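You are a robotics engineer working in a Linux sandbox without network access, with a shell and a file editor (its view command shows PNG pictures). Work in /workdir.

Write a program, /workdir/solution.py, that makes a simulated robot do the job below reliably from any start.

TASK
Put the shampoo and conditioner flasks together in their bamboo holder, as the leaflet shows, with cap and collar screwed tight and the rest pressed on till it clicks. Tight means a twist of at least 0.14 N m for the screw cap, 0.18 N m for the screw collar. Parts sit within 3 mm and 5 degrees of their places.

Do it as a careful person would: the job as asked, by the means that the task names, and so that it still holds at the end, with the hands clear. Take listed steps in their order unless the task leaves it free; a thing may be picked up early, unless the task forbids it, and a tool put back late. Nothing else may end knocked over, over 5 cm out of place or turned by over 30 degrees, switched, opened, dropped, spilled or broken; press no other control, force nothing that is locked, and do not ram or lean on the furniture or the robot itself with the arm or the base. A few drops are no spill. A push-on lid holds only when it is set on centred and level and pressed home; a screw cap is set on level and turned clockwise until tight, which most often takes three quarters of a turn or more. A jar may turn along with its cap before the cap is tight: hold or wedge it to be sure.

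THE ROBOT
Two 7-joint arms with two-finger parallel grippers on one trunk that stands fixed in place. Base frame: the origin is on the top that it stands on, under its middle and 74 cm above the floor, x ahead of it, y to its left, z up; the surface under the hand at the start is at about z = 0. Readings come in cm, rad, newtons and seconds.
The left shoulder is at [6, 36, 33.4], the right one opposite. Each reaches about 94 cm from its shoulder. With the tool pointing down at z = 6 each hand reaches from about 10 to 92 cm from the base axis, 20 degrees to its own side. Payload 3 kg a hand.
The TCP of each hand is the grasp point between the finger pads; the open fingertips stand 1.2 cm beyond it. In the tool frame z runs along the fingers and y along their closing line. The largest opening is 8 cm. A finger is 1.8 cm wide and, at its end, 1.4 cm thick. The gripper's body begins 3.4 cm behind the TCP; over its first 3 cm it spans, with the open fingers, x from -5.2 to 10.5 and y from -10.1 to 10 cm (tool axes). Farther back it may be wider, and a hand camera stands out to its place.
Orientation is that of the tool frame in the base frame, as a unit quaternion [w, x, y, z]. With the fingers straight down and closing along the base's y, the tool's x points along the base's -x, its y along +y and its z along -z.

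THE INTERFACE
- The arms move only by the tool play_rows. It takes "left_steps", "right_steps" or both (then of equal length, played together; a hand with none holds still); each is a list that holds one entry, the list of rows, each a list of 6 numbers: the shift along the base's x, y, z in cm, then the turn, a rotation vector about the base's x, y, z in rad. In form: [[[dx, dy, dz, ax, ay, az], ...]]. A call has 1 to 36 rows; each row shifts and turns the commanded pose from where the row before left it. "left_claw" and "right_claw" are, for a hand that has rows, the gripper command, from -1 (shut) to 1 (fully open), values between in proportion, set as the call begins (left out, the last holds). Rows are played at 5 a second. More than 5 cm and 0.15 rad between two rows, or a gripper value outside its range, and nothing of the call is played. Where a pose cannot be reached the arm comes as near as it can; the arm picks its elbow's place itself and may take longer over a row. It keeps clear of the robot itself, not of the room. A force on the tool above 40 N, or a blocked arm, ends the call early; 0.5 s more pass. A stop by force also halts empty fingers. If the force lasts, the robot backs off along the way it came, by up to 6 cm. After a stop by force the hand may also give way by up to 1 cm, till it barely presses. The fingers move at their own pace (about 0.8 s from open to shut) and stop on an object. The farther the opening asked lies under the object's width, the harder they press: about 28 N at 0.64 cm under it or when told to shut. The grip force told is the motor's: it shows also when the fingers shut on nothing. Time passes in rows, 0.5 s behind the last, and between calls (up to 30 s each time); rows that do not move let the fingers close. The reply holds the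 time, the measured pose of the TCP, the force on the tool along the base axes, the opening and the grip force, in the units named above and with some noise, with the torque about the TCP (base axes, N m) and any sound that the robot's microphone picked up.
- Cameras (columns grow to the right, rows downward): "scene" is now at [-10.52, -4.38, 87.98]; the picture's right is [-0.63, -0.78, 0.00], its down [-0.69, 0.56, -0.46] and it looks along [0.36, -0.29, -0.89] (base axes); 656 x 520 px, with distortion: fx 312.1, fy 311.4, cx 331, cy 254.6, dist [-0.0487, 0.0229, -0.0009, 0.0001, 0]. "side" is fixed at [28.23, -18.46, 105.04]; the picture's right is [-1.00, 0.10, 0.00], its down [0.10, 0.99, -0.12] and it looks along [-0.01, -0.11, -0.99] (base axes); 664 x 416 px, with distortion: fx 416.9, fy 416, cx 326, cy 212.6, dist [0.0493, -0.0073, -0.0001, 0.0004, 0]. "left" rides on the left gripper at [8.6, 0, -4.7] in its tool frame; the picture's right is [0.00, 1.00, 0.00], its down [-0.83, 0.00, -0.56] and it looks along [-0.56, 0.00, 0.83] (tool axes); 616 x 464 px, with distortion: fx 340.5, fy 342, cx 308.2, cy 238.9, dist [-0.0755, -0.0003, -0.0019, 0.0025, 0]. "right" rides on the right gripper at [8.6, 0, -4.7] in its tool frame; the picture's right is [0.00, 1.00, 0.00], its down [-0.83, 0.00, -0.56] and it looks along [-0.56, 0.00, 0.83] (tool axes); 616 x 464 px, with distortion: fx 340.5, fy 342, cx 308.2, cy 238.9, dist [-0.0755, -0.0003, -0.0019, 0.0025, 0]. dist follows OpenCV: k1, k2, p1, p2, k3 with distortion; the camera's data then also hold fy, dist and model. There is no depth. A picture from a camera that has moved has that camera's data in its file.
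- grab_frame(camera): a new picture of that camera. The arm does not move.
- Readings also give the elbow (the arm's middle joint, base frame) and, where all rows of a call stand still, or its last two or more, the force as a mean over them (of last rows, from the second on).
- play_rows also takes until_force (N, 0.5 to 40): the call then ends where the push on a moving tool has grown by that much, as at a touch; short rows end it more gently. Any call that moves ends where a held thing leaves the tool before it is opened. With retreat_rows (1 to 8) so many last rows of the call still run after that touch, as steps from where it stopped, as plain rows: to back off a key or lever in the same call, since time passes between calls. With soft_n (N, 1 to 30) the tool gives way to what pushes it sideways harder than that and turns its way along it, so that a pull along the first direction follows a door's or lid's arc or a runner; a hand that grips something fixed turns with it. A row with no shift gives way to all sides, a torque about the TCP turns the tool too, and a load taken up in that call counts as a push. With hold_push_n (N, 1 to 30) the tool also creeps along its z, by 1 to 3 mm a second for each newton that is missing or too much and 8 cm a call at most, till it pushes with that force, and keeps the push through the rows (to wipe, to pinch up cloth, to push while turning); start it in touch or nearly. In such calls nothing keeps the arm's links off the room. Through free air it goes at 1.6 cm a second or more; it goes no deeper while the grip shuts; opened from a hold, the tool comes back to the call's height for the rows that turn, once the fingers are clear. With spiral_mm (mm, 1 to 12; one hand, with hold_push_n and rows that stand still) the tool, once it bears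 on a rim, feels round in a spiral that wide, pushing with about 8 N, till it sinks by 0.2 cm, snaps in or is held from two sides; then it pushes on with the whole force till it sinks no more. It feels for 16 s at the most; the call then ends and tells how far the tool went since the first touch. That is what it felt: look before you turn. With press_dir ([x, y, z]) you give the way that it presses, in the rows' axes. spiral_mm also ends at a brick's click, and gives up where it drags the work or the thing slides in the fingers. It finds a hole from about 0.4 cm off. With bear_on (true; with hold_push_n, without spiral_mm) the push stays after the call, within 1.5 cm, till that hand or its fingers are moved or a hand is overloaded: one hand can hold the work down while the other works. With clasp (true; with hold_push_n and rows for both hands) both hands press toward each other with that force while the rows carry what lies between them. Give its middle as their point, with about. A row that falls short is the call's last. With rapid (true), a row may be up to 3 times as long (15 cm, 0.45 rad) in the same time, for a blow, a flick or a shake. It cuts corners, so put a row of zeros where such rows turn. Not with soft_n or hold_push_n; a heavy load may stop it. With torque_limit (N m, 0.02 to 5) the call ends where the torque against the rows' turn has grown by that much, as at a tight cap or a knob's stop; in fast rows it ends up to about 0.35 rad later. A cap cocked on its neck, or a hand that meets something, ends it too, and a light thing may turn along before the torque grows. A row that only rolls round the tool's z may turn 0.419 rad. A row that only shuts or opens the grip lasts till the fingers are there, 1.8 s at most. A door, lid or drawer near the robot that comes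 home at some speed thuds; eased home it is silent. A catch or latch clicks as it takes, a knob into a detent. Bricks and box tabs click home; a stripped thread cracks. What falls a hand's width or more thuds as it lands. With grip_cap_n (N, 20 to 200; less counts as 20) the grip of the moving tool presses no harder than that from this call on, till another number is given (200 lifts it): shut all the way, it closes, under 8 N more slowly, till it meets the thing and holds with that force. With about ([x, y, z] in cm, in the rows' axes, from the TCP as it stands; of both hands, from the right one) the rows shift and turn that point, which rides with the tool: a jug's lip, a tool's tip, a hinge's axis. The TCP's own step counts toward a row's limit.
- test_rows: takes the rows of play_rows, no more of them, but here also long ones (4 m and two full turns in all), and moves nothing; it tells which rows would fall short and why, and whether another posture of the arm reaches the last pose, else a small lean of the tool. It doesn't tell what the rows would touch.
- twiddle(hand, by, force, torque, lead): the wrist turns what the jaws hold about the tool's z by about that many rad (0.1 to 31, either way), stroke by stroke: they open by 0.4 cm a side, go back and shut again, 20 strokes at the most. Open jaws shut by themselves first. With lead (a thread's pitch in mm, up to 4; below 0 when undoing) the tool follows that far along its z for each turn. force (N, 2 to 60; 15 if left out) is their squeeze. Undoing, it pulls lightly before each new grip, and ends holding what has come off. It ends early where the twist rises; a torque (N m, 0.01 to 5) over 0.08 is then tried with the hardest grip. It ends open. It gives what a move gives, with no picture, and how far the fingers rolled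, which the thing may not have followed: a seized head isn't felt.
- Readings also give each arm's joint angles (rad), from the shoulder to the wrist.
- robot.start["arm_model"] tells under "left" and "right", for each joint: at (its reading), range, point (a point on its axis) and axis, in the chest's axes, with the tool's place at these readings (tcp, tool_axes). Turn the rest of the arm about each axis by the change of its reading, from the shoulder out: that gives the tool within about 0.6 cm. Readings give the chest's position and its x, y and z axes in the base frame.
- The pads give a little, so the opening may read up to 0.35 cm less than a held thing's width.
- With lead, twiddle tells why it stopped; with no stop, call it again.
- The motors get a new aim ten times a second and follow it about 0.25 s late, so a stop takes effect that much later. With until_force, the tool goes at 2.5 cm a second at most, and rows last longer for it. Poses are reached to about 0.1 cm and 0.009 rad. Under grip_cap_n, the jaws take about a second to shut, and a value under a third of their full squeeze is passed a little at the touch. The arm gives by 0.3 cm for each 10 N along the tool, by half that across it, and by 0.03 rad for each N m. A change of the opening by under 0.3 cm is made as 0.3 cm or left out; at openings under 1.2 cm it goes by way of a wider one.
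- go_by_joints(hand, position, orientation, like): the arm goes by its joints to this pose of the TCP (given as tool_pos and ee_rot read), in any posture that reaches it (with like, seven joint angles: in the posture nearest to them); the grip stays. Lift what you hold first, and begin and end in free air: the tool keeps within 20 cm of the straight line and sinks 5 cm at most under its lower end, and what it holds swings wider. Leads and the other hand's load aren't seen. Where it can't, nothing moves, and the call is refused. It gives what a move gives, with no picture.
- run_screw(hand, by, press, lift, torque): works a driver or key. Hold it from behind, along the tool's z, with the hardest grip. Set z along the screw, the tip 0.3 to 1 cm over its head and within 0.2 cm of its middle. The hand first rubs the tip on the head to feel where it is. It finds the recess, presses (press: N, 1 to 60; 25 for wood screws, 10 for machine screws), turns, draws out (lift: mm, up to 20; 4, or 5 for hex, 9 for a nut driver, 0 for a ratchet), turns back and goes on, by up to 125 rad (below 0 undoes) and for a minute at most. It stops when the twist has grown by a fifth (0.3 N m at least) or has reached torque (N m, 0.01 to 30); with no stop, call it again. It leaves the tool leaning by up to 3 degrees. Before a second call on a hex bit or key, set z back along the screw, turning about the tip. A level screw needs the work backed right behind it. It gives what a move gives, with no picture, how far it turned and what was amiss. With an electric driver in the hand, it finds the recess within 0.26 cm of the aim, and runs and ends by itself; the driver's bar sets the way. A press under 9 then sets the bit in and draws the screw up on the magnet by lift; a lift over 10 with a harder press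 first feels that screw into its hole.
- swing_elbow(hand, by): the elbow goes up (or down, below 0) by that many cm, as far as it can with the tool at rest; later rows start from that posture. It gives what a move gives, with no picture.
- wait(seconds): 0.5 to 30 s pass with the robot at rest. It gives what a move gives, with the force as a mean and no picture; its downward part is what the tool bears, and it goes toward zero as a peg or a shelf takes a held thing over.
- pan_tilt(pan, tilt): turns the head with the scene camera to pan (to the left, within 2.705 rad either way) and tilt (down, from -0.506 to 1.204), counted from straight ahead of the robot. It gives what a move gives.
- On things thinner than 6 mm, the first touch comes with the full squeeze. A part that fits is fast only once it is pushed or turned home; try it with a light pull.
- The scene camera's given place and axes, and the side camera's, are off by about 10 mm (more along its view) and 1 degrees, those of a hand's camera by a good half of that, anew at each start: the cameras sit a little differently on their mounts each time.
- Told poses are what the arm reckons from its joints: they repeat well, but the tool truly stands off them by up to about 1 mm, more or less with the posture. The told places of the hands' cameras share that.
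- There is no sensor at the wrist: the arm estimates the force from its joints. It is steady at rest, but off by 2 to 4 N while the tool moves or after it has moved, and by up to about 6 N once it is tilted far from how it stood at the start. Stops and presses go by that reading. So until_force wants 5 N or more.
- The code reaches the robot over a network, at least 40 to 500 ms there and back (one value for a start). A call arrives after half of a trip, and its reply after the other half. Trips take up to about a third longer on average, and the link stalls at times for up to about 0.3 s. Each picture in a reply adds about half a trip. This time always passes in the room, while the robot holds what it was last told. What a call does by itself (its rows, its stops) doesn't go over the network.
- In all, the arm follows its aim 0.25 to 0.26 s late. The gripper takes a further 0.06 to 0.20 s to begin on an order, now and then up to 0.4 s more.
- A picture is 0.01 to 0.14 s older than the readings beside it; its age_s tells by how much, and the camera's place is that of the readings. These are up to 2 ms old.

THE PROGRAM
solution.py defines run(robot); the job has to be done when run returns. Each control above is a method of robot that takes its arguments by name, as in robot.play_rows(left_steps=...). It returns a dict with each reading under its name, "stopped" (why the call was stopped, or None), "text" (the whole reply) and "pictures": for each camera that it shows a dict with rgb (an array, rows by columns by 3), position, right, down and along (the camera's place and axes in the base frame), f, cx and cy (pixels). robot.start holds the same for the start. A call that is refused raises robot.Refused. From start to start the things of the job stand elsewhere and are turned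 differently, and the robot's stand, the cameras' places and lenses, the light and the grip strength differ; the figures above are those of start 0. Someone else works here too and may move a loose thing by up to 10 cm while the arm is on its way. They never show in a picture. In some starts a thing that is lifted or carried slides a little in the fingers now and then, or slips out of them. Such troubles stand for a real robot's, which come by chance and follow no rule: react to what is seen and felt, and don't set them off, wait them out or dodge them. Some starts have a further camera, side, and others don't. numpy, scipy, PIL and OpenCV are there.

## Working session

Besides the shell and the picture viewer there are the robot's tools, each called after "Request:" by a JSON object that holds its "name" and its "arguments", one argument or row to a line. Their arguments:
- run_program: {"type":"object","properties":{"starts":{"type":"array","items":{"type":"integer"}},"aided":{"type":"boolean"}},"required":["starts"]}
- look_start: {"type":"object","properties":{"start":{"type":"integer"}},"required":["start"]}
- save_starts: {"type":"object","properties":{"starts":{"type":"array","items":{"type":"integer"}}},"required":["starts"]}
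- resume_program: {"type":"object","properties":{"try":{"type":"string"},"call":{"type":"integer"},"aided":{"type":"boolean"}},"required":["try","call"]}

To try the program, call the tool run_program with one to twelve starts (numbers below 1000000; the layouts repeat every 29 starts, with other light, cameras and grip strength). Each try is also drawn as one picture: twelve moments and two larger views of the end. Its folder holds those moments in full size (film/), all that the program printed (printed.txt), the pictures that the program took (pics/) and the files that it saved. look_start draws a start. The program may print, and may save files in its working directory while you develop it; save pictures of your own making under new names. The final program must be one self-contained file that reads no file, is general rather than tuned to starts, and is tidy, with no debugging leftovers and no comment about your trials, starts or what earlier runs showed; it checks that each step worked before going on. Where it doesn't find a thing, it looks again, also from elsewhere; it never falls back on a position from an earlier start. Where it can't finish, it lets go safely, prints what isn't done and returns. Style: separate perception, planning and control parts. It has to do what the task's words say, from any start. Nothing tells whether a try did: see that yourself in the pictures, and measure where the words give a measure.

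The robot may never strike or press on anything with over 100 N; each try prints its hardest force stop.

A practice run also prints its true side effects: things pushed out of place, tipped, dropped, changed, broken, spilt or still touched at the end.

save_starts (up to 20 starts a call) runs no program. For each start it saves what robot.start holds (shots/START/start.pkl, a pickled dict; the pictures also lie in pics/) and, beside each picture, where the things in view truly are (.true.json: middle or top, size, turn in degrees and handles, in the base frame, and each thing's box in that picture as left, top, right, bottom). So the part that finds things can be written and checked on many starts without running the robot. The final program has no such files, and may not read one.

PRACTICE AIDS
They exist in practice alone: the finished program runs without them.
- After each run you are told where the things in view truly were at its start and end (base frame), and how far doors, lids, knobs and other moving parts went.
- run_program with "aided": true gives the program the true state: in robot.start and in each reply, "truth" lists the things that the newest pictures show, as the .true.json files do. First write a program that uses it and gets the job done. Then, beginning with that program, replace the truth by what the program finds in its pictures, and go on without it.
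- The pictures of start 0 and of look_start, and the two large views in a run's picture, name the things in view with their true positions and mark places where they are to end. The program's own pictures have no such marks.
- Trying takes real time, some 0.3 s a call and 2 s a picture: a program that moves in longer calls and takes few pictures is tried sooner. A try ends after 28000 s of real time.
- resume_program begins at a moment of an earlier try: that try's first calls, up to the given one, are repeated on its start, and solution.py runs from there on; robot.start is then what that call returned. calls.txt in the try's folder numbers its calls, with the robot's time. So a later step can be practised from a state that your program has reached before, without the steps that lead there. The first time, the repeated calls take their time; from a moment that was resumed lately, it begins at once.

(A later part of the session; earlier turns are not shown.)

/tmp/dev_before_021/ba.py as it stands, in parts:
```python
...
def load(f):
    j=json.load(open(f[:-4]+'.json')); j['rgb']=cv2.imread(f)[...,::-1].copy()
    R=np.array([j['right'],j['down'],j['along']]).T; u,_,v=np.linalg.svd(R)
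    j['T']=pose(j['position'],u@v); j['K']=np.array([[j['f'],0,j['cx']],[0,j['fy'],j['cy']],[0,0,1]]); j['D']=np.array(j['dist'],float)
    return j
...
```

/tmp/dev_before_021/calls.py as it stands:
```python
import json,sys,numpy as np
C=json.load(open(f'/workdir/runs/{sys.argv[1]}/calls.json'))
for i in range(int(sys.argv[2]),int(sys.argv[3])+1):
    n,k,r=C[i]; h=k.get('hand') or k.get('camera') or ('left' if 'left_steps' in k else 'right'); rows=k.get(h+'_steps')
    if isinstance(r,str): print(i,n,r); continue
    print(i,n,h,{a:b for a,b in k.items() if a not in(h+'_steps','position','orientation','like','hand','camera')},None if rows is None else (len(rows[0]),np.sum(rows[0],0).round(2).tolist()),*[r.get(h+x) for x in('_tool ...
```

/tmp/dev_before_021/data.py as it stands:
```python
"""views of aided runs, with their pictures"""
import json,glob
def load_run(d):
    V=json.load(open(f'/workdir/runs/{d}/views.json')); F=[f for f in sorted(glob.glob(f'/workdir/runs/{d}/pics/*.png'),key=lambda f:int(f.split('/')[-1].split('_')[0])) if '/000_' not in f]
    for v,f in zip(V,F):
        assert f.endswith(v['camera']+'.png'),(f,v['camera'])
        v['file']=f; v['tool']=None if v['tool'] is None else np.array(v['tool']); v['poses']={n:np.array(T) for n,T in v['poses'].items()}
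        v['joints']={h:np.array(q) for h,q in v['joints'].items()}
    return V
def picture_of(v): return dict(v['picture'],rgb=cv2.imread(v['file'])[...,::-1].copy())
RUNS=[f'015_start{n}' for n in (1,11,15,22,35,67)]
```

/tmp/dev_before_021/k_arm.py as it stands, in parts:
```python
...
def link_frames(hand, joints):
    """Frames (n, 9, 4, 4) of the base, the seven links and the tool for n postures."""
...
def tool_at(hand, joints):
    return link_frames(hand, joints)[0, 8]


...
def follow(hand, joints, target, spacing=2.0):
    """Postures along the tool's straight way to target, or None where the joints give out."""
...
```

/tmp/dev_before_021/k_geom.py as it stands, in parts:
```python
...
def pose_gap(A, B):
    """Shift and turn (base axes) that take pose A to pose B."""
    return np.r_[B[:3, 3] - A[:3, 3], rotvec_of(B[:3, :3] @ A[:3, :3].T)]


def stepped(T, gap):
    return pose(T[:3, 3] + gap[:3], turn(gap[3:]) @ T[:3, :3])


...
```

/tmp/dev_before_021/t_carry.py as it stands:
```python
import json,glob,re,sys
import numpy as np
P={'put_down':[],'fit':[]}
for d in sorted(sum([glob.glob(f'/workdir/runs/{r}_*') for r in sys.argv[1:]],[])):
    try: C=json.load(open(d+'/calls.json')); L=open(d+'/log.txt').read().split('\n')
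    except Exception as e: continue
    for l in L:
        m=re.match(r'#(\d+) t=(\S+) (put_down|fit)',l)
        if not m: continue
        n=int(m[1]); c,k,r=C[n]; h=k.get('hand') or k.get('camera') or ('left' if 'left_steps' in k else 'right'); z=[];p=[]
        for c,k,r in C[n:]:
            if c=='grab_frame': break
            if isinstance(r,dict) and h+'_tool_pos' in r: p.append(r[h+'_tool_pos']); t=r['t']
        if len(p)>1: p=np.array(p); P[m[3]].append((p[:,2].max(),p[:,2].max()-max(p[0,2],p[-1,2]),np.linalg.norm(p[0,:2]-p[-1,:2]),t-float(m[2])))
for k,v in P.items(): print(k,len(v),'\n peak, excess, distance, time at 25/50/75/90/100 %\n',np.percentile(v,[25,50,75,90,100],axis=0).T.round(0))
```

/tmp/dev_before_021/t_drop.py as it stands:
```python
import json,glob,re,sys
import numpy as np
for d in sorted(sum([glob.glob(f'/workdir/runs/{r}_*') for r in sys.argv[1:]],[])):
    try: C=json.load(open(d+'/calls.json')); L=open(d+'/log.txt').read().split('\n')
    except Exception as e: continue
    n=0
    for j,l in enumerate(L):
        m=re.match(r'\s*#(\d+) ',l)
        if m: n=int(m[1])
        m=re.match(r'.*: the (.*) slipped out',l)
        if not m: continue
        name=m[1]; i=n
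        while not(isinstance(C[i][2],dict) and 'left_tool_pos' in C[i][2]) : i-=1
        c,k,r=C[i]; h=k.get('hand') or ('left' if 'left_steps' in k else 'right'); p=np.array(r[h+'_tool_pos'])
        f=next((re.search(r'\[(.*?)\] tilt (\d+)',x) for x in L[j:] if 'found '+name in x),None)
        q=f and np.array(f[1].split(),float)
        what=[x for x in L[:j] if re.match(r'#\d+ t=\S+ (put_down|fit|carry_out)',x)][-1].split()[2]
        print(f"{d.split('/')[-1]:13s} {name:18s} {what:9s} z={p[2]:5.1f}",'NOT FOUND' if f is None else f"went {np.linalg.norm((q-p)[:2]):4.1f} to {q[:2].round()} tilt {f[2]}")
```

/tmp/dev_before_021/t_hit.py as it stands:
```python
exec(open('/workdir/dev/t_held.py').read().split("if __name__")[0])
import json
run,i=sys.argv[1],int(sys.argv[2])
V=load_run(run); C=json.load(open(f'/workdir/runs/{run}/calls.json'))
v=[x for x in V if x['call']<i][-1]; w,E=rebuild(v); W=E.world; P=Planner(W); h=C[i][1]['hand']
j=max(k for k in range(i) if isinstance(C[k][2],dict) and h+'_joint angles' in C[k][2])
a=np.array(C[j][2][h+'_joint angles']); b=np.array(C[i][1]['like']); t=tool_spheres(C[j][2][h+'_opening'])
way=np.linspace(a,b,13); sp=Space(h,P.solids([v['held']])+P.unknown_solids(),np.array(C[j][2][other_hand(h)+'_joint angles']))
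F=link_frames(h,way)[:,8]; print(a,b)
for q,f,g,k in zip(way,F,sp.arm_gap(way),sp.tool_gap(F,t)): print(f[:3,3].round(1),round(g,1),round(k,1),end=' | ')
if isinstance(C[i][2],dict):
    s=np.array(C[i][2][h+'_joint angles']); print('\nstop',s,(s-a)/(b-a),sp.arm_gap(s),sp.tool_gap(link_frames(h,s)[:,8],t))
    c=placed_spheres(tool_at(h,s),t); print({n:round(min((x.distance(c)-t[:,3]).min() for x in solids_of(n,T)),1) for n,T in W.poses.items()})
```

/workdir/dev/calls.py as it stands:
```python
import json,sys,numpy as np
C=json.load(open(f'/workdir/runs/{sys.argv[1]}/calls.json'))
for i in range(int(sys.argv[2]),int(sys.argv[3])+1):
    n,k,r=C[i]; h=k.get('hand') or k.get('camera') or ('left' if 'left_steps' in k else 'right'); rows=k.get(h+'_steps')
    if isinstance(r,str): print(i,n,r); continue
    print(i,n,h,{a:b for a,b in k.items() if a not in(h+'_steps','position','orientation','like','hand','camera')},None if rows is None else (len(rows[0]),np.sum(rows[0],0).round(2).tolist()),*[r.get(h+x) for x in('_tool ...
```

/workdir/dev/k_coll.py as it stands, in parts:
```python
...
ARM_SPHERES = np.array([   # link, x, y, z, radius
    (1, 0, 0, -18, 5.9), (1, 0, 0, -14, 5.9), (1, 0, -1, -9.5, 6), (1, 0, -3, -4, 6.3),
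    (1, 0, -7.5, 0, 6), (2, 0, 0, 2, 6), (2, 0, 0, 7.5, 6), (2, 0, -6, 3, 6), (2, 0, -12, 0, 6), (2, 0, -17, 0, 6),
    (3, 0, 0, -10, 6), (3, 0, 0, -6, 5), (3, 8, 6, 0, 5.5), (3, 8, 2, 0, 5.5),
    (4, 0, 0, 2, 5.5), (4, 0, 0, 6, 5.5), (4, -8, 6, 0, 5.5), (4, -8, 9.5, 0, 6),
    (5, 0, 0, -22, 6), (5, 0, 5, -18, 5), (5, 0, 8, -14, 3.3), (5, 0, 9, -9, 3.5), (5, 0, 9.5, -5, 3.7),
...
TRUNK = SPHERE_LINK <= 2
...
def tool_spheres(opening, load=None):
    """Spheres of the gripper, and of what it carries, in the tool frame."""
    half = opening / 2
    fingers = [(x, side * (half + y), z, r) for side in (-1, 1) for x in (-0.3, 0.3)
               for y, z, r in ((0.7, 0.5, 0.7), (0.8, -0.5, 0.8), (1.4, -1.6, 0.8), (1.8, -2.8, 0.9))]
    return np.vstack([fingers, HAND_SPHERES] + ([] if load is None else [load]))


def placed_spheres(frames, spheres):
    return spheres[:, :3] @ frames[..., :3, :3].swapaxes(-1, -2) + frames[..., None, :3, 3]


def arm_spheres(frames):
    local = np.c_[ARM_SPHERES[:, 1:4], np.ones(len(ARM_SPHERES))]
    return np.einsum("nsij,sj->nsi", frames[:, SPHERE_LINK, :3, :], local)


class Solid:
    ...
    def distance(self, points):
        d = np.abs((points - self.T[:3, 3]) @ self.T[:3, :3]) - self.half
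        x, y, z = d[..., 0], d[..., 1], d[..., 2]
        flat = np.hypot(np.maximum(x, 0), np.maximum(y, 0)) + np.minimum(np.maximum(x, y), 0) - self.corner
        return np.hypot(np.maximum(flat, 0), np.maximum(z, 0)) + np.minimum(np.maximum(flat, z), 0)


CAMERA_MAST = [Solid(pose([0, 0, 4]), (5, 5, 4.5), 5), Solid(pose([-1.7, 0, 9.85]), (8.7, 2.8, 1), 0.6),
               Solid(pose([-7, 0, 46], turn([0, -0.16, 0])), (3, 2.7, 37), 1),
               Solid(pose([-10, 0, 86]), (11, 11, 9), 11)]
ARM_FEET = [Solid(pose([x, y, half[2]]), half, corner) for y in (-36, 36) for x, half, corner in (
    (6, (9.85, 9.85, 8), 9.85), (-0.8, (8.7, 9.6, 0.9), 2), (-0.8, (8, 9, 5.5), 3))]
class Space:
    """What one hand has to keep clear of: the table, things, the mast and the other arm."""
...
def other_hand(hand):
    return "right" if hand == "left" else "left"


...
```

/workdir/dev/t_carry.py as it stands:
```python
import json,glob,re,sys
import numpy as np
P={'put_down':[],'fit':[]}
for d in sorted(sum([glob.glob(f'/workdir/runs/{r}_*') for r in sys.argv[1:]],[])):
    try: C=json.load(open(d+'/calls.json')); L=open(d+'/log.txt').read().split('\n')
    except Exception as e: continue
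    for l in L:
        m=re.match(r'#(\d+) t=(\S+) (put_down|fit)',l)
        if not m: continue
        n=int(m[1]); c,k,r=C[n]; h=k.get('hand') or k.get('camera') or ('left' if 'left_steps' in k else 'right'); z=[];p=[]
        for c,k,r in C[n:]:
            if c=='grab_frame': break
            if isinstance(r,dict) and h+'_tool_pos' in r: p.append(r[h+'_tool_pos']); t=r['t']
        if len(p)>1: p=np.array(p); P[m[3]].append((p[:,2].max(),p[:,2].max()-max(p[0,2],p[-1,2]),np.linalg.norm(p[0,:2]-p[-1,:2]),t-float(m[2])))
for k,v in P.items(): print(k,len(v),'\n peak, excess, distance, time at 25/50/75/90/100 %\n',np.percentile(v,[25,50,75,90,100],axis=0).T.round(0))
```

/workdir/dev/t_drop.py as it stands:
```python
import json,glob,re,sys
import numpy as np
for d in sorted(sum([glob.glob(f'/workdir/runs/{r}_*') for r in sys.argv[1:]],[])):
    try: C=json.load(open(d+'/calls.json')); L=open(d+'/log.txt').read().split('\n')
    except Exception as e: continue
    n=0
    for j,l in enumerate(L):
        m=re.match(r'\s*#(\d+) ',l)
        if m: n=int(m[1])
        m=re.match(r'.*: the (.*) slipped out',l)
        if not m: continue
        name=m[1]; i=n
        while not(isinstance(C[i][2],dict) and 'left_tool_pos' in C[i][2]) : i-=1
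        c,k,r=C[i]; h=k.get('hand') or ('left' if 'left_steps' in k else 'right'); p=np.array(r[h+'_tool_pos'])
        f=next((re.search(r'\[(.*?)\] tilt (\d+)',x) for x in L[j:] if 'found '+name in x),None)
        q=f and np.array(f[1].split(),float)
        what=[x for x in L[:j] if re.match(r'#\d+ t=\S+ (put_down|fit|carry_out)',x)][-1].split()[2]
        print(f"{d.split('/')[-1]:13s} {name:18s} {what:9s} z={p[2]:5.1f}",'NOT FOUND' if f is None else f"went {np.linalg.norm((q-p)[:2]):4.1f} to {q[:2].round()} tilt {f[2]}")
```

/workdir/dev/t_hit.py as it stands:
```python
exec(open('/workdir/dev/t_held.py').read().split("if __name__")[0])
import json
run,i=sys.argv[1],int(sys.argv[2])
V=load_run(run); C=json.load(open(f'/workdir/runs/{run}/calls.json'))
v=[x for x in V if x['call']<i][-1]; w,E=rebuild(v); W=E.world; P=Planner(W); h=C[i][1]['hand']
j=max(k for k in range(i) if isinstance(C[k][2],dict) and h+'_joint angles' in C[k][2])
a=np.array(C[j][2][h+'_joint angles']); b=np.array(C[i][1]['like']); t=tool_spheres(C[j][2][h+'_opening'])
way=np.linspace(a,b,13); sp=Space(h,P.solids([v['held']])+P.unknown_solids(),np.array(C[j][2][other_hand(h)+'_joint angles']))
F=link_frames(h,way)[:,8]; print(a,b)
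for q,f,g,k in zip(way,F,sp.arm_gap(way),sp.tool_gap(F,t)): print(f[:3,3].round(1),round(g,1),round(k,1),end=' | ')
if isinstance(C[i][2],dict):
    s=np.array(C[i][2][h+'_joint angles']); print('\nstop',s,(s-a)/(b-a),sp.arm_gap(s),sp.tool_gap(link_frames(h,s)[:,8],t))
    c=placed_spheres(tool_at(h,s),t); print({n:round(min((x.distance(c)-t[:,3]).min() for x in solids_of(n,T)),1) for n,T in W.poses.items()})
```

Request:
{"name": "run_program", "arguments": {
  "starts": [174,152,153,154,155,156,157,165]
}}

```text
start 174: the program ran to its end; ended at 1165 s after 627 calls; force stops 0; side effects: none; picture: runs/021_start174/film.png
truly, at the start (base frame, cm): flask holder middle [29.8, -22.0, 2.1], turned -45.0 degrees; shampoo flask middle [18.2, -6.6, 7.6], turned 43.0 degrees; conditioner flask middle [44.3, -39.0, 7.6], turned -147.0 degrees; inner vial middle [46.0, -28.6, 2.4], turned -95.0 degrees; neck plug middle [37.7, -10.6, 0.9], turned 162.0 degrees; screw cap middle [13.5, -24.9, 1.2], turned 24.0 degrees; oval compartment middle [7.4, -16.0, 2.1], turned 137.0 degrees; short flask top middle [11.6, 1.3, 1.2], turned -152.0 degrees; nozzle insert middle [20.3, -31.1, 1.0], turned -135.0 degrees; screw collar middle [45.5, -50.0, 0.9], turned 138.0 degrees; tall flask top middle [29.2, -42.3, 2.1], turned -81.0 degrees; leaflet middle [60.0, -2.0, 13.3], turned -36.0 degrees
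truly, at the end (base frame, cm): flask holder middle [29.8, -22.0, 2.1], turned -45.0 degrees; shampoo flask middle [26.6, -18.1, 8.9], turned 134.0 degrees; conditioner flask middle [33.8, -25.5, 8.9], turned 136.0 degrees; inner vial middle [33.8, -25.5, 15.1], turned -106.0 degrees; neck plug middle [26.6, -18.1, 16.4], turned -25.0 degrees; screw cap middle [26.6, -18.1, 16.4], turned -70.0 degrees; oval compartment middle [26.6, -18.1, 16.8], turned 135.0 degrees; short flask top middle [26.6, -18.1, 19.3], turned -45.0 degrees; nozzle insert middle [33.8, -25.5, 17.9], turned -153.0 degrees; screw collar middle [33.8, -25.5, 16.0], turned 171.0 degrees; tall flask top middle [33.8, -25.5, 17.3], turned 136.0 degrees
neck plug: the neck plug slipped in the fingers
nozzle insert: the nozzle insert slipped in the fingers
nozzle insert: the left hand fell short (None)
nozzle insert: the nozzle insert slipped in the fingers
oval compartment: the oval compartment slipped in the fingers
tall flask top: things have moved about the tall flask top
tall flask top: the tall flask top slipped in the fingers
Both flasks are put together in their holder.
cpu 147 robot time 1163.6 views 110 calls 624 MB 302
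BAD 0 LOST 0 REFUSED 0 again [] CHECK unaided

start 152: the program ran to its end; ended at 942 s after 457 calls; force stops 0; side effects: none; picture: runs/021_start152/film.png
truly, at the start (base frame, cm): flask holder middle [38.8, -29.9, 2.1], turned -127.0 degrees; shampoo flask middle [21.2, 4.4, 7.6], turned -44.0 degrees; conditioner flask middle [20.6, -26.6, 7.6], turned -120.0 degrees; inner vial middle [56.4, -26.2, 2.4], turned -160.0 degrees; neck plug middle [10.4, -15.4, 0.9], turned 147.0 degrees; screw cap middle [32.3, 0.4, 1.2], turned 134.0 degrees; oval compartment middle [37.6, -6.8, 2.1], turned 81.0 degrees; short flask top middle [2.4, -19.3, 1.2], turned -165.0 degrees; nozzle insert middle [40.1, -46.4, 1.0], turned 124.0 degrees; screw collar middle [47.3, -54.4, 0.9], turned -34.0 degrees; tall flask top middle [62.2, -33.1, 2.1], turned 180.0 degrees; leaflet middle [58.6, -1.4, 13.3], turned -36.0 degrees
truly, at the end (base frame, cm): flask holder middle [38.8, -29.9, 2.1], turned -127.0 degrees; shampoo flask middle [42.2, -26.0, 8.9], turned 52.0 degrees; conditioner flask middle [35.9, -34.3, 8.9], turned -127.0 degrees; inner vial middle [35.9, -34.3, 15.1], turned 174.0 degrees; neck plug middle [42.2, -26.0, 16.4], turned -162.0 degrees; screw cap middle [42.2, -26.0, 16.4], turned 113.0 degrees; oval compartment middle [42.2, -26.0, 16.8], turned -127.0 degrees; short flask top middle [42.2, -26.0, 19.3], turned -127.0 degrees; nozzle insert middle [35.9, -34.3, 17.9], turned -151.0 degrees; screw collar middle [35.9, -34.3, 16.0], turned 101.0 degrees; tall flask top middle [35.9, -34.3, 17.3], turned -127.0 degrees
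Both flasks are put together in their holder.
cpu 98 robot time 940.2 views 78 calls 454 MB 270
BAD 0 LOST 0 REFUSED 0 again ['press_again neck plug'] CHECK unaided

start 153: the program ran to its end; ended at 850 s after 448 calls; force stops 0; side effects: none; picture: runs/021_start153/film.png
truly, at the start (base frame, cm): flask holder middle [28.4, 15.7, 2.1], turned -137.0 degrees; shampoo flask middle [23.6, 30.2, 7.6], turned 145.0 degrees; conditioner flask middle [19.7, 1.3, 7.6], turned -56.0 degrees; inner vial middle [22.3, -7.1, 2.4], turned 117.0 degrees; neck plug middle [4.6, 9.2, 0.9], turned -133.0 degrees; screw cap middle [55.9, 36.6, 1.2], turned -135.0 degrees; oval compartment middle [35.8, 33.9, 2.1], turned 82.0 degrees; short flask top middle [47.7, 29.0, 1.2], turned 83.0 degrees; nozzle insert middle [38.0, 12.0, 1.0], turned -120.0 degrees; screw collar middle [9.4, 0.4, 0.9], turned -160.0 degrees; tall flask top middle [1.1, 18.9, 2.1], turned 87.0 degrees; leaflet middle [55.0, -0.5, 13.3], turned -142.0 degrees
truly, at the end (base frame, cm): flask holder middle [28.4, 15.7, 2.1], turned -137.0 degrees; shampoo flask middle [32.5, 19.0, 8.9], turned -136.0 degrees; conditioner flask middle [24.8, 11.9, 8.9], turned 42.0 degrees; inner vial middle [24.8, 11.9, 15.1], turned 115.0 degrees; neck plug middle [32.5, 19.0, 16.4], turned -180.0 degrees; screw cap middle [32.5, 19.0, 16.4], turned -161.0 degrees; oval compartment middle [32.5, 19.0, 16.8], turned -136.0 degrees; short flask top middle [32.5, 19.0, 19.3], turned 45.0 degrees; nozzle insert middle [24.8, 11.9, 17.9], turned -136.0 degrees; screw collar middle [24.8, 11.9, 16.0], turned -121.0 degrees; tall flask top middle [24.8, 11.9, 17.3], turned -138.0 degrees
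Both flasks are put together in their holder.
cpu 100 robot time 849.5 views 75 calls 445 MB 269
BAD 0 LOST 0 REFUSED 0 again [] CHECK unaided

start 154: the program ran to its end; ended at 1010 s after 523 calls; force stops 1, the hardest at 40 N; side effects: none; picture: runs/021_start154/film.png
truly, at the start (base frame, cm): flask holder middle [37.1, -24.4, 2.1], turned 138.0 degrees; shampoo flask middle [33.6, 0.8, 7.6], turned -12.0 degrees; conditioner flask middle [32.3, -45.8, 7.6], turned -103.0 degrees; inner vial middle [57.5, -26.8, 2.4], turned 154.0 degrees; neck plug middle [33.3, -35.0, 0.9], turned -26.0 degrees; screw cap middle [7.5, -2.5, 1.2], turned 45.0 degrees; oval compartment middle [11.9, -19.3, 2.1], turned -50.0 degrees; short flask top middle [40.7, -13.9, 1.2], turned 127.0 degrees; nozzle insert middle [42.8, -38.3, 1.0], turned -24.0 degrees; screw collar middle [60.5, -37.6, 0.9], turned 17.0 degrees; tall flask top middle [23.7, -38.6, 2.1], turned 107.0 degrees; leaflet middle [52.3, 5.4, 13.3], turned -43.0 degrees
truly, at the end (base frame, cm): flask holder middle [37.1, -24.4, 2.1], turned 138.0 degrees; shampoo flask middle [40.7, -28.2, 8.9], turned -44.0 degrees; conditioner flask middle [33.0, -21.1, 8.9], turned -44.0 degrees; inner vial middle [33.0, -21.2, 15.1], turned 94.0 degrees; neck plug middle [40.7, -28.2, 16.4], turned -10.0 degrees; screw cap middle [40.7, -28.2, 16.4], turned 91.0 degrees; oval compartment middle [40.7, -28.2, 16.8], turned -45.0 degrees; short flask top middle [40.7, -28.2, 19.3], turned 135.0 degrees; nozzle insert middle [33.0, -21.2, 17.9], turned 65.0 degrees; screw collar middle [33.0, -21.1, 16.0], turned 71.0 degrees; tall flask top middle [33.0, -21.1, 17.3], turned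 -45.0 degrees
neck plug: the left arm has no way (it found no way there; nothing moved)
nozzle insert: the nozzle insert slipped in the fingers
nozzle insert: things have moved about the nozzle insert
Both flasks are put together in their holder.
cpu 131 robot time 1009.1 views 92 calls 520 MB 285
BAD 0 LOST 0 REFUSED 4 again [] CHECK unaided

start 155: the program ran to its end; ended at 937 s after 496 calls; force stops 0; side effects: none; picture: runs/021_start155/film.png
truly, at the start (base frame, cm): flask holder middle [32.2, -21.8, 2.1], turned -50.0 degrees; shampoo flask middle [23.6, 0.1, 7.6], turned 58.0 degrees; conditioner flask middle [45.1, -36.8, 7.6], turned -152.0 degrees; inner vial middle [25.8, -38.4, 2.4], turned 58.0 degrees; neck plug middle [16.1, -23.3, 0.9], turned 36.0 degrees; screw cap middle [3.2, -23.3, 1.2], turned 139.0 degrees; oval compartment middle [9.2, -8.1, 2.1], turned 39.0 degrees; short flask top middle [42.2, -12.7, 1.2], turned 34.0 degrees; nozzle insert middle [28.9, -50.6, 1.0], turned -107.0 degrees; screw collar middle [57.5, -32.2, 0.9], turned 92.0 degrees; tall flask top middle [47.6, -49.0, 2.1], turned 101.0 degrees; leaflet middle [52.6, 1.4, 13.3], turned -41.0 degrees
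truly, at the end (base frame, cm): flask holder middle [32.2, -21.8, 2.1], turned -50.0 degrees; shampoo flask middle [29.1, -17.6, 8.9], turned 130.0 degrees; conditioner flask middle [35.9, -25.5, 8.9], turned 129.0 degrees; inner vial middle [35.9, -25.5, 15.1], turned 83.0 degrees; neck plug middle [29.1, -17.6, 16.4], turned 18.0 degrees; screw cap middle [29.1, -17.6, 16.4], turned 179.0 degrees; oval compartment middle [29.1, -17.6, 16.8], turned -50.0 degrees; short flask top middle [29.1, -17.6, 19.3], turned -51.0 degrees; nozzle insert middle [35.9, -25.5, 17.9], turned -8.0 degrees; screw collar middle [35.9, -25.5, 16.0], turned 79.0 degrees; tall flask top middle [35.9, -25.5, 17.3], turned -51.0 degrees
neck plug: things have moved about the neck plug
Both flasks are put together in their holder.
cpu 103 robot time 935.9 views 80 calls 493 MB 269
BAD 0 LOST 0 REFUSED 0 again [] CHECK unaided

start 156: the program ran to its end; ended at 1078 s after 524 calls; force stops 0; side effects: none; picture: runs/021_start156/film.png
truly, at the start (base frame, cm): flask holder middle [24.8, -40.7, 2.1], turned 48.0 degrees; shampoo flask middle [26.0, -16.0, 7.6], turned 116.0 degrees; conditioner flask middle [48.3, -45.9, 7.6], turned -85.0 degrees; inner vial middle [65.7, -38.0, 2.4], turned 116.0 degrees; neck plug middle [31.9, 0.9, 0.9], turned -17.0 degrees; screw cap middle [36.4, -7.8, 1.2], turned -33.0 degrees; oval compartment middle [16.0, -2.0, 2.1], turned 156.0 degrees; short flask top middle [45.0, -14.0, 1.2], turned -2.0 degrees; nozzle insert middle [30.2, -51.1, 1.0], turned -57.0 degrees; screw collar middle [37.7, -21.5, 0.9], turned -12.0 degrees; tall flask top middle [43.0, -29.0, 2.1], turned 151.0 degrees; leaflet middle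 [56.1, 0.8, 13.3], turned -39.0 degrees
truly, at the end (base frame, cm): flask holder middle [28.4, -34.6, 2.1], turned 48.0 degrees; shampoo flask middle [24.6, -38.2, 8.9], turned -132.0 degrees; conditioner flask middle [31.6, -30.5, 8.9], turned 46.0 degrees; inner vial middle [31.6, -30.5, 15.1], turned 139.0 degrees; neck plug middle [24.6, -38.2, 16.4], turned -149.0 degrees; screw cap middle [24.6, -38.2, 16.4], turned -88.0 degrees; oval compartment middle [24.6, -38.2, 16.8], turned 48.0 degrees; short flask top middle [24.6, -38.2, 19.3], turned 48.0 degrees; nozzle insert middle [31.6, -30.5, 17.9], turned 0.0 degrees; screw collar middle [31.6, -30.5, 16.0], turned -34.0 degrees; tall flask top middle [31.6, -30.5, 17.3], turned -135.0 degrees
inner vial: the inner vial slipped in the fingers
nozzle insert: the nozzle insert slipped in the fingers
Both flasks are put together in their holder.
cpu 150 robot time 1076.8 views 93 calls 521 MB 272
BAD 0 LOST 0 REFUSED 0 again [] CHECK unaided

start 157: the program ran to its end; ended at 777 s after 419 calls; force stops 0; side effects: none; picture: runs/021_start157/film.png
truly, at the start (base frame, cm): flask holder middle [31.8, -14.1, 2.1], turned -122.0 degrees; shampoo flask middle [47.5, -23.7, 7.6], turned -45.0 degrees; conditioner flask middle [42.8, -29.9, 7.6], turned 22.0 degrees; inner vial middle [50.3, -17.2, 2.4], turned 103.0 degrees; neck plug middle [32.6, -33.3, 0.9], turned -56.0 degrees; screw cap middle [36.3, -26.2, 1.2], turned -116.0 degrees; oval compartment middle [8.4, -12.5, 2.1], turned -57.0 degrees; short flask top middle [19.2, 4.8, 1.2], turned 160.0 degrees; nozzle insert middle [27.1, -38.4, 1.0], turned -72.0 degrees; screw collar middle [32.1, -49.8, 0.9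], turned -169.0 degrees; tall flask top middle [22.4, -46.3, 2.1], turned -40.0 degrees; leaflet middle [55.7, -1.5, 13.3], turned -41.0 degrees
truly, at the end (base frame, cm): flask holder middle [31.8, -14.1, 2.1], turned -122.0 degrees; shampoo flask middle [34.9, -9.9, 8.9], turned 60.0 degrees; conditioner flask middle [29.4, -18.8, 8.9], turned 58.0 degrees; inner vial middle [29.3, -18.8, 15.1], turned 69.0 degrees; neck plug middle [34.9, -9.9, 16.4], turned -56.0 degrees; screw cap middle [34.9, -9.9, 16.4], turned 162.0 degrees; oval compartment middle [34.9, -9.9, 16.8], turned 60.0 degrees; short flask top middle [34.9, -9.9, 19.3], turned 60.0 degrees; nozzle insert middle [29.3, -18.8, 17.9], turned -60.0 degrees; screw collar middle [29.4, -18.8, 16.0], turned -55.0 degrees; tall flask top middle [29.4, -18.8, 17.3], turned -121.0 degrees
Both flasks are put together in their holder.
cpu 84 robot time 776.7 views 72 calls 416 MB 270
BAD 0 LOST 0 REFUSED 0 again [] CHECK unaided

start 165: the program ran to its end; ended at 894 s after 422 calls; force stops 0; side effects: none; picture: runs/021_start165/film.png
truly, at the start (base frame, cm): flask holder middle [36.2, 22.2, 2.1], turned -117.0 degrees; shampoo flask middle [59.6, 27.8, 7.6], turned 18.0 degrees; conditioner flask middle [22.3, -4.0, 7.6], turned -85.0 degrees; inner vial middle [20.8, 12.9, 2.4], turned -105.0 degrees; neck plug middle [37.8, 56.1, 0.9], turned -152.0 degrees; screw cap middle [31.4, 33.1, 1.2], turned 64.0 degrees; oval compartment middle [44.7, 43.8, 2.1], turned 123.0 degrees; short flask top middle [22.0, 37.4, 1.2], turned 117.0 degrees; nozzle insert middle [27.5, 6.5, 1.0], turned 66.0 degrees; screw collar middle [40.4, 5.2, 0.9], turned 85.0 degrees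; tall flask top middle [14.7, 20.0, 2.1], turned -176.0 degrees; leaflet middle [57.0, -1.1, 13.3], turned -130.0 degrees
truly, at the end (base frame, cm): flask holder middle [36.2, 22.2, 2.1], turned -117.0 degrees; shampoo flask middle [38.9, 26.6, 8.9], turned 64.0 degrees; conditioner flask middle [34.1, 17.4, 8.9], turned -119.0 degrees; inner vial middle [34.1, 17.4, 15.1], turned -119.0 degrees; neck plug middle [38.9, 26.6, 16.4], turned 76.0 degrees; screw cap middle [38.9, 26.6, 16.4], turned 114.0 degrees; oval compartment middle [38.9, 26.6, 16.8], turned -116.0 degrees; short flask top middle [38.9, 26.6, 19.3], turned 65.0 degrees; nozzle insert middle [34.1, 17.4, 17.9], turned 66.0 degrees; screw collar middle [34.1, 17.4, 16.0], turned 119.0 degrees; tall flask top middle [34.1, 17.4, 17.3], turned -119.0 degrees
Both flasks are put together in their holder.
cpu 88 robot time 892.5 views 73 calls 419 MB 265
BAD 0 LOST 0 REFUSED 0 again [] CHECK unaided
```

```bash
cd /workdir; grep -n -B4 -A5 "passed its limit" runs/021_start154/log.txt | cut -c1-200; echo; grep -n -B8 -A1 "has no way" runs/021_start154/log.txt | cut -c1-160; echo; grep -n -B4 -A2 "fell short" runs/021_start174/log.txt | cut -c1-200; echo; grep -n "carry_out flask holder" runs/0[12]*/log.txt | cut -c1-170; python3 dev/t_drop.py 021 2>&1 | head -3; python3 dev/t_carry.py 021
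```

```text
126-#239 t=476.1 carry_out nozzle insert right cost 5.7 lean 27 at [ 43.2 -38.7   1.7] spot [32. -4.  0.]
127-   v45 sight nozzle insert by [-0.  0. -0.] 
128-  #246 play_rows right {'until_force': 14.0} t=501.9 p=[43.23, -38.63, 1.68] F=[0.4, -0.1, 2.8] o=4.0  
129-   v46 sight nozzle insert by [0.03 0.02 0.  ] 
130:  #252 play_rows right {} t=507.6 p=[43.22, -38.78, 1.98] F=[-0.4, 0.6, 0.5] o=0.0 stopped in row 1 (right hand): the force on the tool passed its limit at 40 N (the readings are from after the st
131-nozzle insert: the nozzle insert slipped in the fingers
132-#255 t=511.6 look_at 
133-   v47 found nozzle insert [ 41.6 -37.5   1. ] tilt 0 
134-#257 t=513.2 look_at 
135-#259 t=516.9 look_at 

42-  #65 play_rows left {'until_force': 7.0} t=139.7 p=[32.95, -21.13, 13.5] F=[-2.6, 0.6, 5.4] o=4.16 stopped in row 15 TOUCH 
43-#67 t=142.0 confirm conditioner flask
44-   v16 rise conditioner flask 0.04 
45-#68 t=142.0 carry_out neck plug left cost 1.1 lean 0 at [ 33.3 -35.    2.1] spot None
46-  #70 go_by_joints REFUSED it found no way there; nothing moved
47-  #72 go_by_joints REFUSED it found no way there; nothing moved
48-  #74 go_by_joints REFUSED it found no way there; nothing moved
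49-  #76 go_by_joints REFUSED it found no way there; nothing moved
50:neck plug: the left arm has no way (it found no way there; nothing moved)
51-#76 t=149.9 carry_out neck plug left cost 2.0 lean 0 at [ 33.3 -35.    2.1] spot None

137-#289 t=520.6 look_at 
138-#291 t=526.6 carry_out nozzle insert left cost 9.6 lean 24 at [ 18.5 -30.9   1.9] spot [ 40. -12.  -0.]
139-   v57 sight nozzle insert by [-0.09 -0.01  0.01] 
140-  #298 play_rows left {'until_force': 14.0} t=543.7 p=[18.69, -31.12, 2.64] F=[0.8, 1.0, -2.2] o=4.0  ['the left wrist leant on something, up to 30 N']
141:nozzle insert: the left hand fell short (None)
142-#299 t=545.0 carry_out nozzle insert left cost 11.6 lean 27 at [ 18.4 -30.9   1.7] spot [24. -2.  0.]
143-   v58 sight nozzle insert by [ 0.01  0.   -0.  ] 

runs/018_start118/log.txt:36:#36 t=86.8 carry_out flask holder right cost 0.9 lean 0 at [29.7 39.8  3.4] spot [32.  36.7  0. ]
runs/020_start147/log.txt:36:#38 t=105.2 carry_out flask holder right cost 0.9 lean 0 at [29.7 39.7  3.4] spot [32.  36.7  0. ]
runs/021_start156/log.txt:39:#53 t=134.1 carry_out flask holder left cost 2.3 lean 0 at [ 30.7 -33.4   3.4] spot [ 28.3 -34.7  -0. ]
put_down 46 
 peak, excess, distance, time at 25/50/75/90/100 %
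 [[ 8. 11. 23. 26. 28.]
 [ 0.  2. 14. 18. 20.]
 [10. 25. 37. 45. 57.]
 [ 6. 11. 17. 20. 27.]]
fit 82 
 peak, excess, distance, time at 25/50/75/90/100 %
 [[22. 23. 25. 27. 39.]
 [ 0.  0.  2.  3. 13.]
 [15. 19. 26. 32. 40.]
 [ 7.  8. 11. 15. 24.]]
```

```bash
cd /workdir && python3 dev/calls.py 021_start154 246 254 | cut -c1-190; echo; python3 dev/calls.py 021_start154 68 78 | cut -c1-190;  python3 dev/t_hit.py 021_start154 70; echo; python3 dev/calls.py 021_start174 296 300 | cut -c1-190; grep -c "leant on" runs/0[12]*/log.txt | grep -v ":0"; grep -h "leant on" runs/0[12]*/log.txt | sed 's/.*\[\(.the.*\)/\1/' | sort | uniq -c
```

```text
246 play_rows right {'until_force': 14.0} (9, [-1.42, 1.48, -3.94, -0.0, 0.0, -0.0]) [43.23, -38.63, 1.68] [0.4, -0.1, 2.8] 4.0 [-0.096, 0.403, -0.042, 2.491, 0.478, 0.689, 0.215] 
247 grab_frame right {} None None None None None 
248 play_rows right {} (2, [-0.02, -0.05, 0.02, -0.0, 0.0, 0.01]) [43.18, -38.73, 1.69] [-0.9, -1.0, -0.4] 4.0 [-0.091, 0.407, -0.049, 2.484, 0.461, 0.703, 0.225] 
249 play_rows right {} (2, [0.03, 0.05, 0.01, 0.0, -0.01, -0.0]) [43.24, -38.63, 1.7] [0.1, 0.5, -0.9] 4.0 [-0.096, 0.403, -0.042, 2.489, 0.473, 0.691, 0.213] 
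250 play_rows right {} (2, [-0.03, -0.05, 0.0, -0.0, 0.0, -0.0]) [43.19, -38.74, 1.79] [1.3, 0.1, 1.0] 4.0 [-0.096, 0.4, -0.044, 2.491, 0.471, 0.693, 0.213] 
251 play_rows right {'right_claw': -1.0} (1, [0.0, 0.0, 0.0, 0.0, 0.0, 0.0]) [43.2, -38.74, 1.78] [1.2, 0.3, 1.0] 2.29 [-0.096, 0.401, -0.044, 2.491, 0.471, 0.693, 0.213] 
252 play_rows right {} (1, [0.0, 0.0, 0.8, 0.0, 0.0, 0.0]) [43.22, -38.78, 1.98] [-0.4, 0.6, 0.5] 0.0 [-0.096, 0.394, -0.045, 2.491, 0.468, 0.698, 0.215] stopped in row 1 (right hand): the f
253 play_rows right {'right_claw': -1.0} (1, [0.0, 0.0, 0.0, 0.0, 0.0, 0.0]) [43.23, -38.78, 2.0] [-0.4, 0.7, 0.4] 0.0 [-0.096, 0.394, -0.047, 2.491, 0.468, 0.698, 0.215] 
254 play_rows right {'right_claw': 0.010000000000000009} (1, [0.0, 0.0, 0.0, 0.0, 0.0, 0.0]) [43.23, -38.78, 1.99] [-0.4, 0.7, 0.5] 4.0 [-0.096, 0.394, -0.045, 2.491, 0.468, 0.698, 0.215] 

68 grab_frame left {} None None None None None 
69 play_rows left {'left_claw': -0.0625} (1, [0.0, 0.0, 0.0, 0.0, 0.0, 0.0]) [27.93, -16.61, 19.42] [-2.8, -1.5, 4.4] 3.77 [1.028, 0.182, 0.129, 2.309, -1.962, 0.36, -0.888] 
70 go_by_joints it found no way there; nothing moved
71 go_by_joints left {} None [40.53, -26.56, 22.24] [-1.5, -0.9, 4.9] 3.77 [1.141, 0.513, 0.016, 1.735, -0.925, 0.763, 0.389] 
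72 go_by_joints it found no way there; nothing moved
73 go_by_joints left {} None [39.65, -29.73, 20.42] [-3.1, 0.0, 2.6] 3.77 [1.206, 0.677, -0.051, 1.452, -0.408, 0.955, 1.035] 
74 go_by_joints it found no way there; nothing moved
75 go_by_joints left {} None [37.2, -32.06, 19.5] [-1.5, 1.0, 1.1] 3.77 [1.251, 0.763, -0.099, 1.302, -0.147, 1.058, 1.358] 
76 go_by_joints it found no way there; nothing moved
77 play_rows left {'left_claw': -0.0625} (1, [0.0, 0.0, 0.0, 0.0, 0.0, 0.0]) [37.22, -32.05, 19.51] [-1.6, 1.0, 1.1] 3.77 [1.251, 0.763, -0.098, 1.304, -0.147, 1.056, 1.354] 
78 go_by_joints left {} None [33.31, -34.99, 15.21] [0.0, 0.6, 0.3] 3.77 [1.084, 0.888, 0.182, 1.192, -0.162, 1.072, -1.868] 
[ 1.028  0.182  0.129  2.309 -1.962  0.36  -0.888] [ 1.312  0.841 -0.167  1.17   0.137  1.141  1.663]
[ 27.9 -16.6  19.4] 11.6 4.9 | [ 30.8 -19.4  20.6] 9.6 3.3 | [ 33.5 -21.6  21.6] 9.4 2.9 | [ 36.  -23.3  22.2] 9.5 3.3 | [ 38.  -24.6  22.5] 8.0 2.5 | [ 39.6 -25.6  22.5] 7.2 2.6 | [ 40.5 -26.6  22.3] 7.1 3.4 | [ 40.9 -27.5  21.8] 7.7 3.1 | [ 40.6 -28.6  21.2] 7.4 3.1 | [ 39.6 -29.8  20.6] 5.5 3.4 | [ 38.1 -31.3  19.9] 3.8 2.8 | [ 36.  -33.   19.4] 2.4 4.3 | [ 33.3 -35.   19.1] 1.3 7.4 | 
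296 grab_frame left {} None None None None None 
297 play_rows left {} (2, [-1.91, 0.4, -4.2, -0.0, -0.0, -0.0]) [20.05, -31.43, 6.01] [0.4, -0.7, -1.2] 4.0 [1.082, 0.934, 0.272, 1.377, 0.154, 1.077, -2.222] 
298 play_rows left {'until_force': 14.0} (9, [-1.64, 0.53, -4.07, 0.01, 0.0, -0.0]) [18.69, -31.12, 2.64] [0.8, 1.0, -2.2] 4.0 [0.487, 1.71, 1.459, 1.316, -1.264, 1.442, -1.646] 
299 play_rows left {} (3, [3.47, -0.89, 8.25, 0.0, 0.0, 0.0]) [22.01, -31.79, 10.22] [1.7, -0.2, -1.1] 4.0 [0.513, 1.442, 1.325, 1.264, -0.949, 1.435, -1.735] 
300 play_rows left {'left_claw': 0.010000000000000009} (1, [0.0, 0.0, 0.0, 0.0, 0.0, 0.0]) [22.01, -31.78, 10.17] [1.7, -0.1, -1.2] 4.0 [0.513, 1.443, 1.325, 1.264, -0.951, 1.435, -1.733] 
runs/018_start116/log.txt:1
runs/021_start174/log.txt:1
      1 'the left forearm leant on something, up to 21 N']
      1 'the left wrist leant on something, up to 30 N']
```

```bash
cd /workdir && cat > dev/t_dev.py <<'E'
"""Straight moves in which the arm's posture left the expected one, against the clearance from the robot's own parts."""
exec(open('/workdir/dev/vis.py').read())
import json,glob
R=[]
for d in sorted(sum([glob.glob(f'/workdir/runs/{r}_*') for r in sys.argv[1:]],[])):
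    try: C=json.load(open(d+'/calls.json'))
    except Exception: continue
    last=C[0][2]
    for i,(n,k,r) in enumerate(C):
        if n=='play_rows' and k.get('until_force')==14:
            h='left' if 'left_steps' in k else 'right'; a=np.array(last[h+'_joint angles']); T=tool_at(h,a)
            for row in k[h+'_steps'][0]: T=stepped(T,np.array(row))
            w=follow(h,a,T)
            if w is not None:
                sp=Space(h,[],np.array(last[other_hand(h)+'_joint angles'])); t=tool_spheres(last[h+'_opening']); c=placed_spheres(T,t); F=link_frames(h,w[-1]); A=arm_spheres(F)[0][~TRUNK]; ar=ARM_SPHERES[~TRUNK,4]
                g=lambda S,c,r:min((s.distance(c)-r).min() for s in S)
                oth=lambda c,r:(np.linalg.norm(c[:,None]-sp.other[:,:3],axis=-1)-r[:,None]-sp.other[:,3]).min()
                R.append((np.abs(np.array(r[h+'_joint angles'])-w[-1]).max(),np.linalg.norm(pose_gap(tool_at(h,np.array(r[h+'_joint angles'])),T)[:3]),g(ARM_FEET,c,t[:,3]),g(CAMERA_MAST,c,t[:,3]),oth(c,t[:,3]),g(ARM_FEET,A,ar),g(CAMERA_MAST,A,ar),oth(A,ar),w[-1][5],d.split('/')[-1],i))
        if isinstance(r,dict) and 'left_joint angles' in r: last=r
print(len(R),'dev short | tool: feet mast other | arm: feet mast other | bend')
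for r in sorted(R,key=lambda r:-r[0])[:12]: print(np.round(r[:9],2),r[9:])
print('closest'); 
for r in sorted(R,key=lambda r:min(r[2],r[3],r[4]-1.3,r[5]-.7,r[6]-.7,r[7]-1.3))[:22]: print(np.round(r[:9],2),r[9:])
E
python3 dev/t_dev.py 017 018 019 020 021; sed -i 's/slipped out/slipped/' dev/t_drop.py; python3 dev/t_drop.py 021
```

```text
894 dev short | tool: feet mast other | arm: feet mast other | bend
[ 1.79  2.66  0.68 11.81  6.36  4.01  4.6   7.97 -0.13] ('018_start116', 37)
[ 1.42  0.76  0.26 23.68  6.08  3.13 11.1   1.9   1.01] ('021_start174', 298)
[ 0.43  0.25 15.56  3.71 23.81 16.48 -0.8  22.1   0.18] ('021_start153', 275)
[ 0.26  0.1  17.01  9.07 35.51 15.91  8.27 25.38  0.16] ('019_start139', 196)
[ 0.2   0.09 12.26  5.8  31.69  9.64 13.04 33.09  0.17] ('021_start153', 121)
[ 0.19  0.08 15.43 10.36 29.9   9.6  12.23 30.61  0.15] ('018_start124', 125)
[ 0.11  0.09 15.62 10.86 33.01 12.89  2.73 24.82  0.15] ('017_start15', 132)
[ 0.1   0.11 16.81 10.97 29.39 15.9   7.2  22.8   0.19] ('018_start120', 256)
[ 0.08  0.09 22.01  9.62 25.84 22.55 15.83 22.73  1.11] ('018_start123', 27)
[ 0.07  0.1  16.47 41.5  67.06 18.26 25.95 32.54  0.27] ('017_start103', 343)
[ 0.07  0.08 14.28  1.25 25.8  18.01  4.54 21.14  0.2 ] ('018_start116', 666)
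[ 0.06  0.15 11.88 46.03 76.   14.21 32.31 46.64  0.49] ('018_start120', 393)
closest
[ 0.43  0.25 15.56  3.71 23.81 16.48 -0.8  22.1   0.18] ('021_start153', 275)
[ 0.01  0.15 10.77  0.08 15.99 10.4   6.4  12.77  1.11] ('021_start154', 183)
[ 0.01  0.17 10.93  0.1  16.14 10.72  6.34 12.88  1.11] ('018_start125', 172)
[ 0.01  0.08  0.17 28.23  6.24  2.95 14.93  2.52  0.91] ('018_start102', 29)
[0.02 0.49 0.19 8.13 6.15 3.02 2.73 6.98 0.22] ('019_start143', 253)
[ 0.01  0.13  0.35 29.41  6.46  3.62  6.83  1.52  1.18] ('017_start15', 343)
[ 1.42  0.76  0.26 23.68  6.08  3.13 11.1   1.9   1.01] ('021_start174', 298)
[ 0.02  0.76  0.26  6.9   4.76  8.97  5.29 11.95  0.63] ('020_start146', 126)
[ 0.01  0.16  4.72  1.88 11.44  6.33  0.99  6.92  1.17] ('021_start174', 435)
[0.01 0.12 1.73 3.72 6.96 1.77 0.99 4.06 0.85] ('018_start124', 393)
[0.02 0.4  0.29 8.08 6.21 3.15 2.73 7.11 0.22] ('019_start143', 251)
[ 0.01  0.09 15.33  0.3  20.05 16.15  3.57 20.11  0.51] ('018_start124', 315)
[0.01 0.12 1.74 3.93 6.68 1.94 1.02 4.04 0.86] ('021_start153', 338)
[ 0.02  0.08  0.47 29.47  6.57  3.66  6.88  1.63  1.19] ('017_start15', 345)
[ 0.01  0.03  0.49  1.1   6.78  7.19  1.04 11.07  0.17] ('019_start140', 74)
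[0.   0.11 2.13 3.26 7.84 2.76 1.05 6.65 0.99] ('018_start123', 389)
[ 0.01  0.12  0.38 10.69  5.85  2.8   3.83  6.76  0.18] ('017_start15', 396)
[0.01 0.04 2.05 3.26 7.77 2.7  1.1  6.6  0.98] ('018_start123', 387)
[ 0.02  0.26  3.38 37.92  7.92  1.11  9.24  2.78  0.65] ('018_start116', 566)
[ 0.01  0.07 10.38  0.45 15.67 15.77  2.14 19.37  0.38] ('020_start146', 267)
[ 0.01  0.14  0.45 28.36  6.47  3.08 14.96  2.72  0.91] ('018_start102', 27)
[ 0.01  0.09 15.24  0.45 19.96 16.12  3.81 20.01  0.51] ('018_start124', 313)
021_start154  nozzle insert      carry_out z=  2.0 went  2.1 to [ 42. -38.] tilt 0
021_start156  inner vial         fit       z= 12.8 went  3.5 to [27. -6.] tilt 0
021_start156  nozzle insert      carry_out z=  6.7 went  0.4 to [ 31. -52.] tilt 0
021_start174  neck plug          fit       z= 12.5 went  4.4 to [ 40. -15.] tilt 180
021_start174  nozzle insert      put_down  z= 17.5 went  3.7 to [ 18. -31.] tilt 0
021_start174  nozzle insert      put_down  z= 16.0 went 13.0 to [38. -2.] tilt 0
021_start174  oval compartment   put_down  z= 11.0 went  9.1 to [ 3. -8.] tilt 90
021_start174  tall flask top     put_down  z=  7.4 went  3.3 to [ 35. -41.] tilt 90
```

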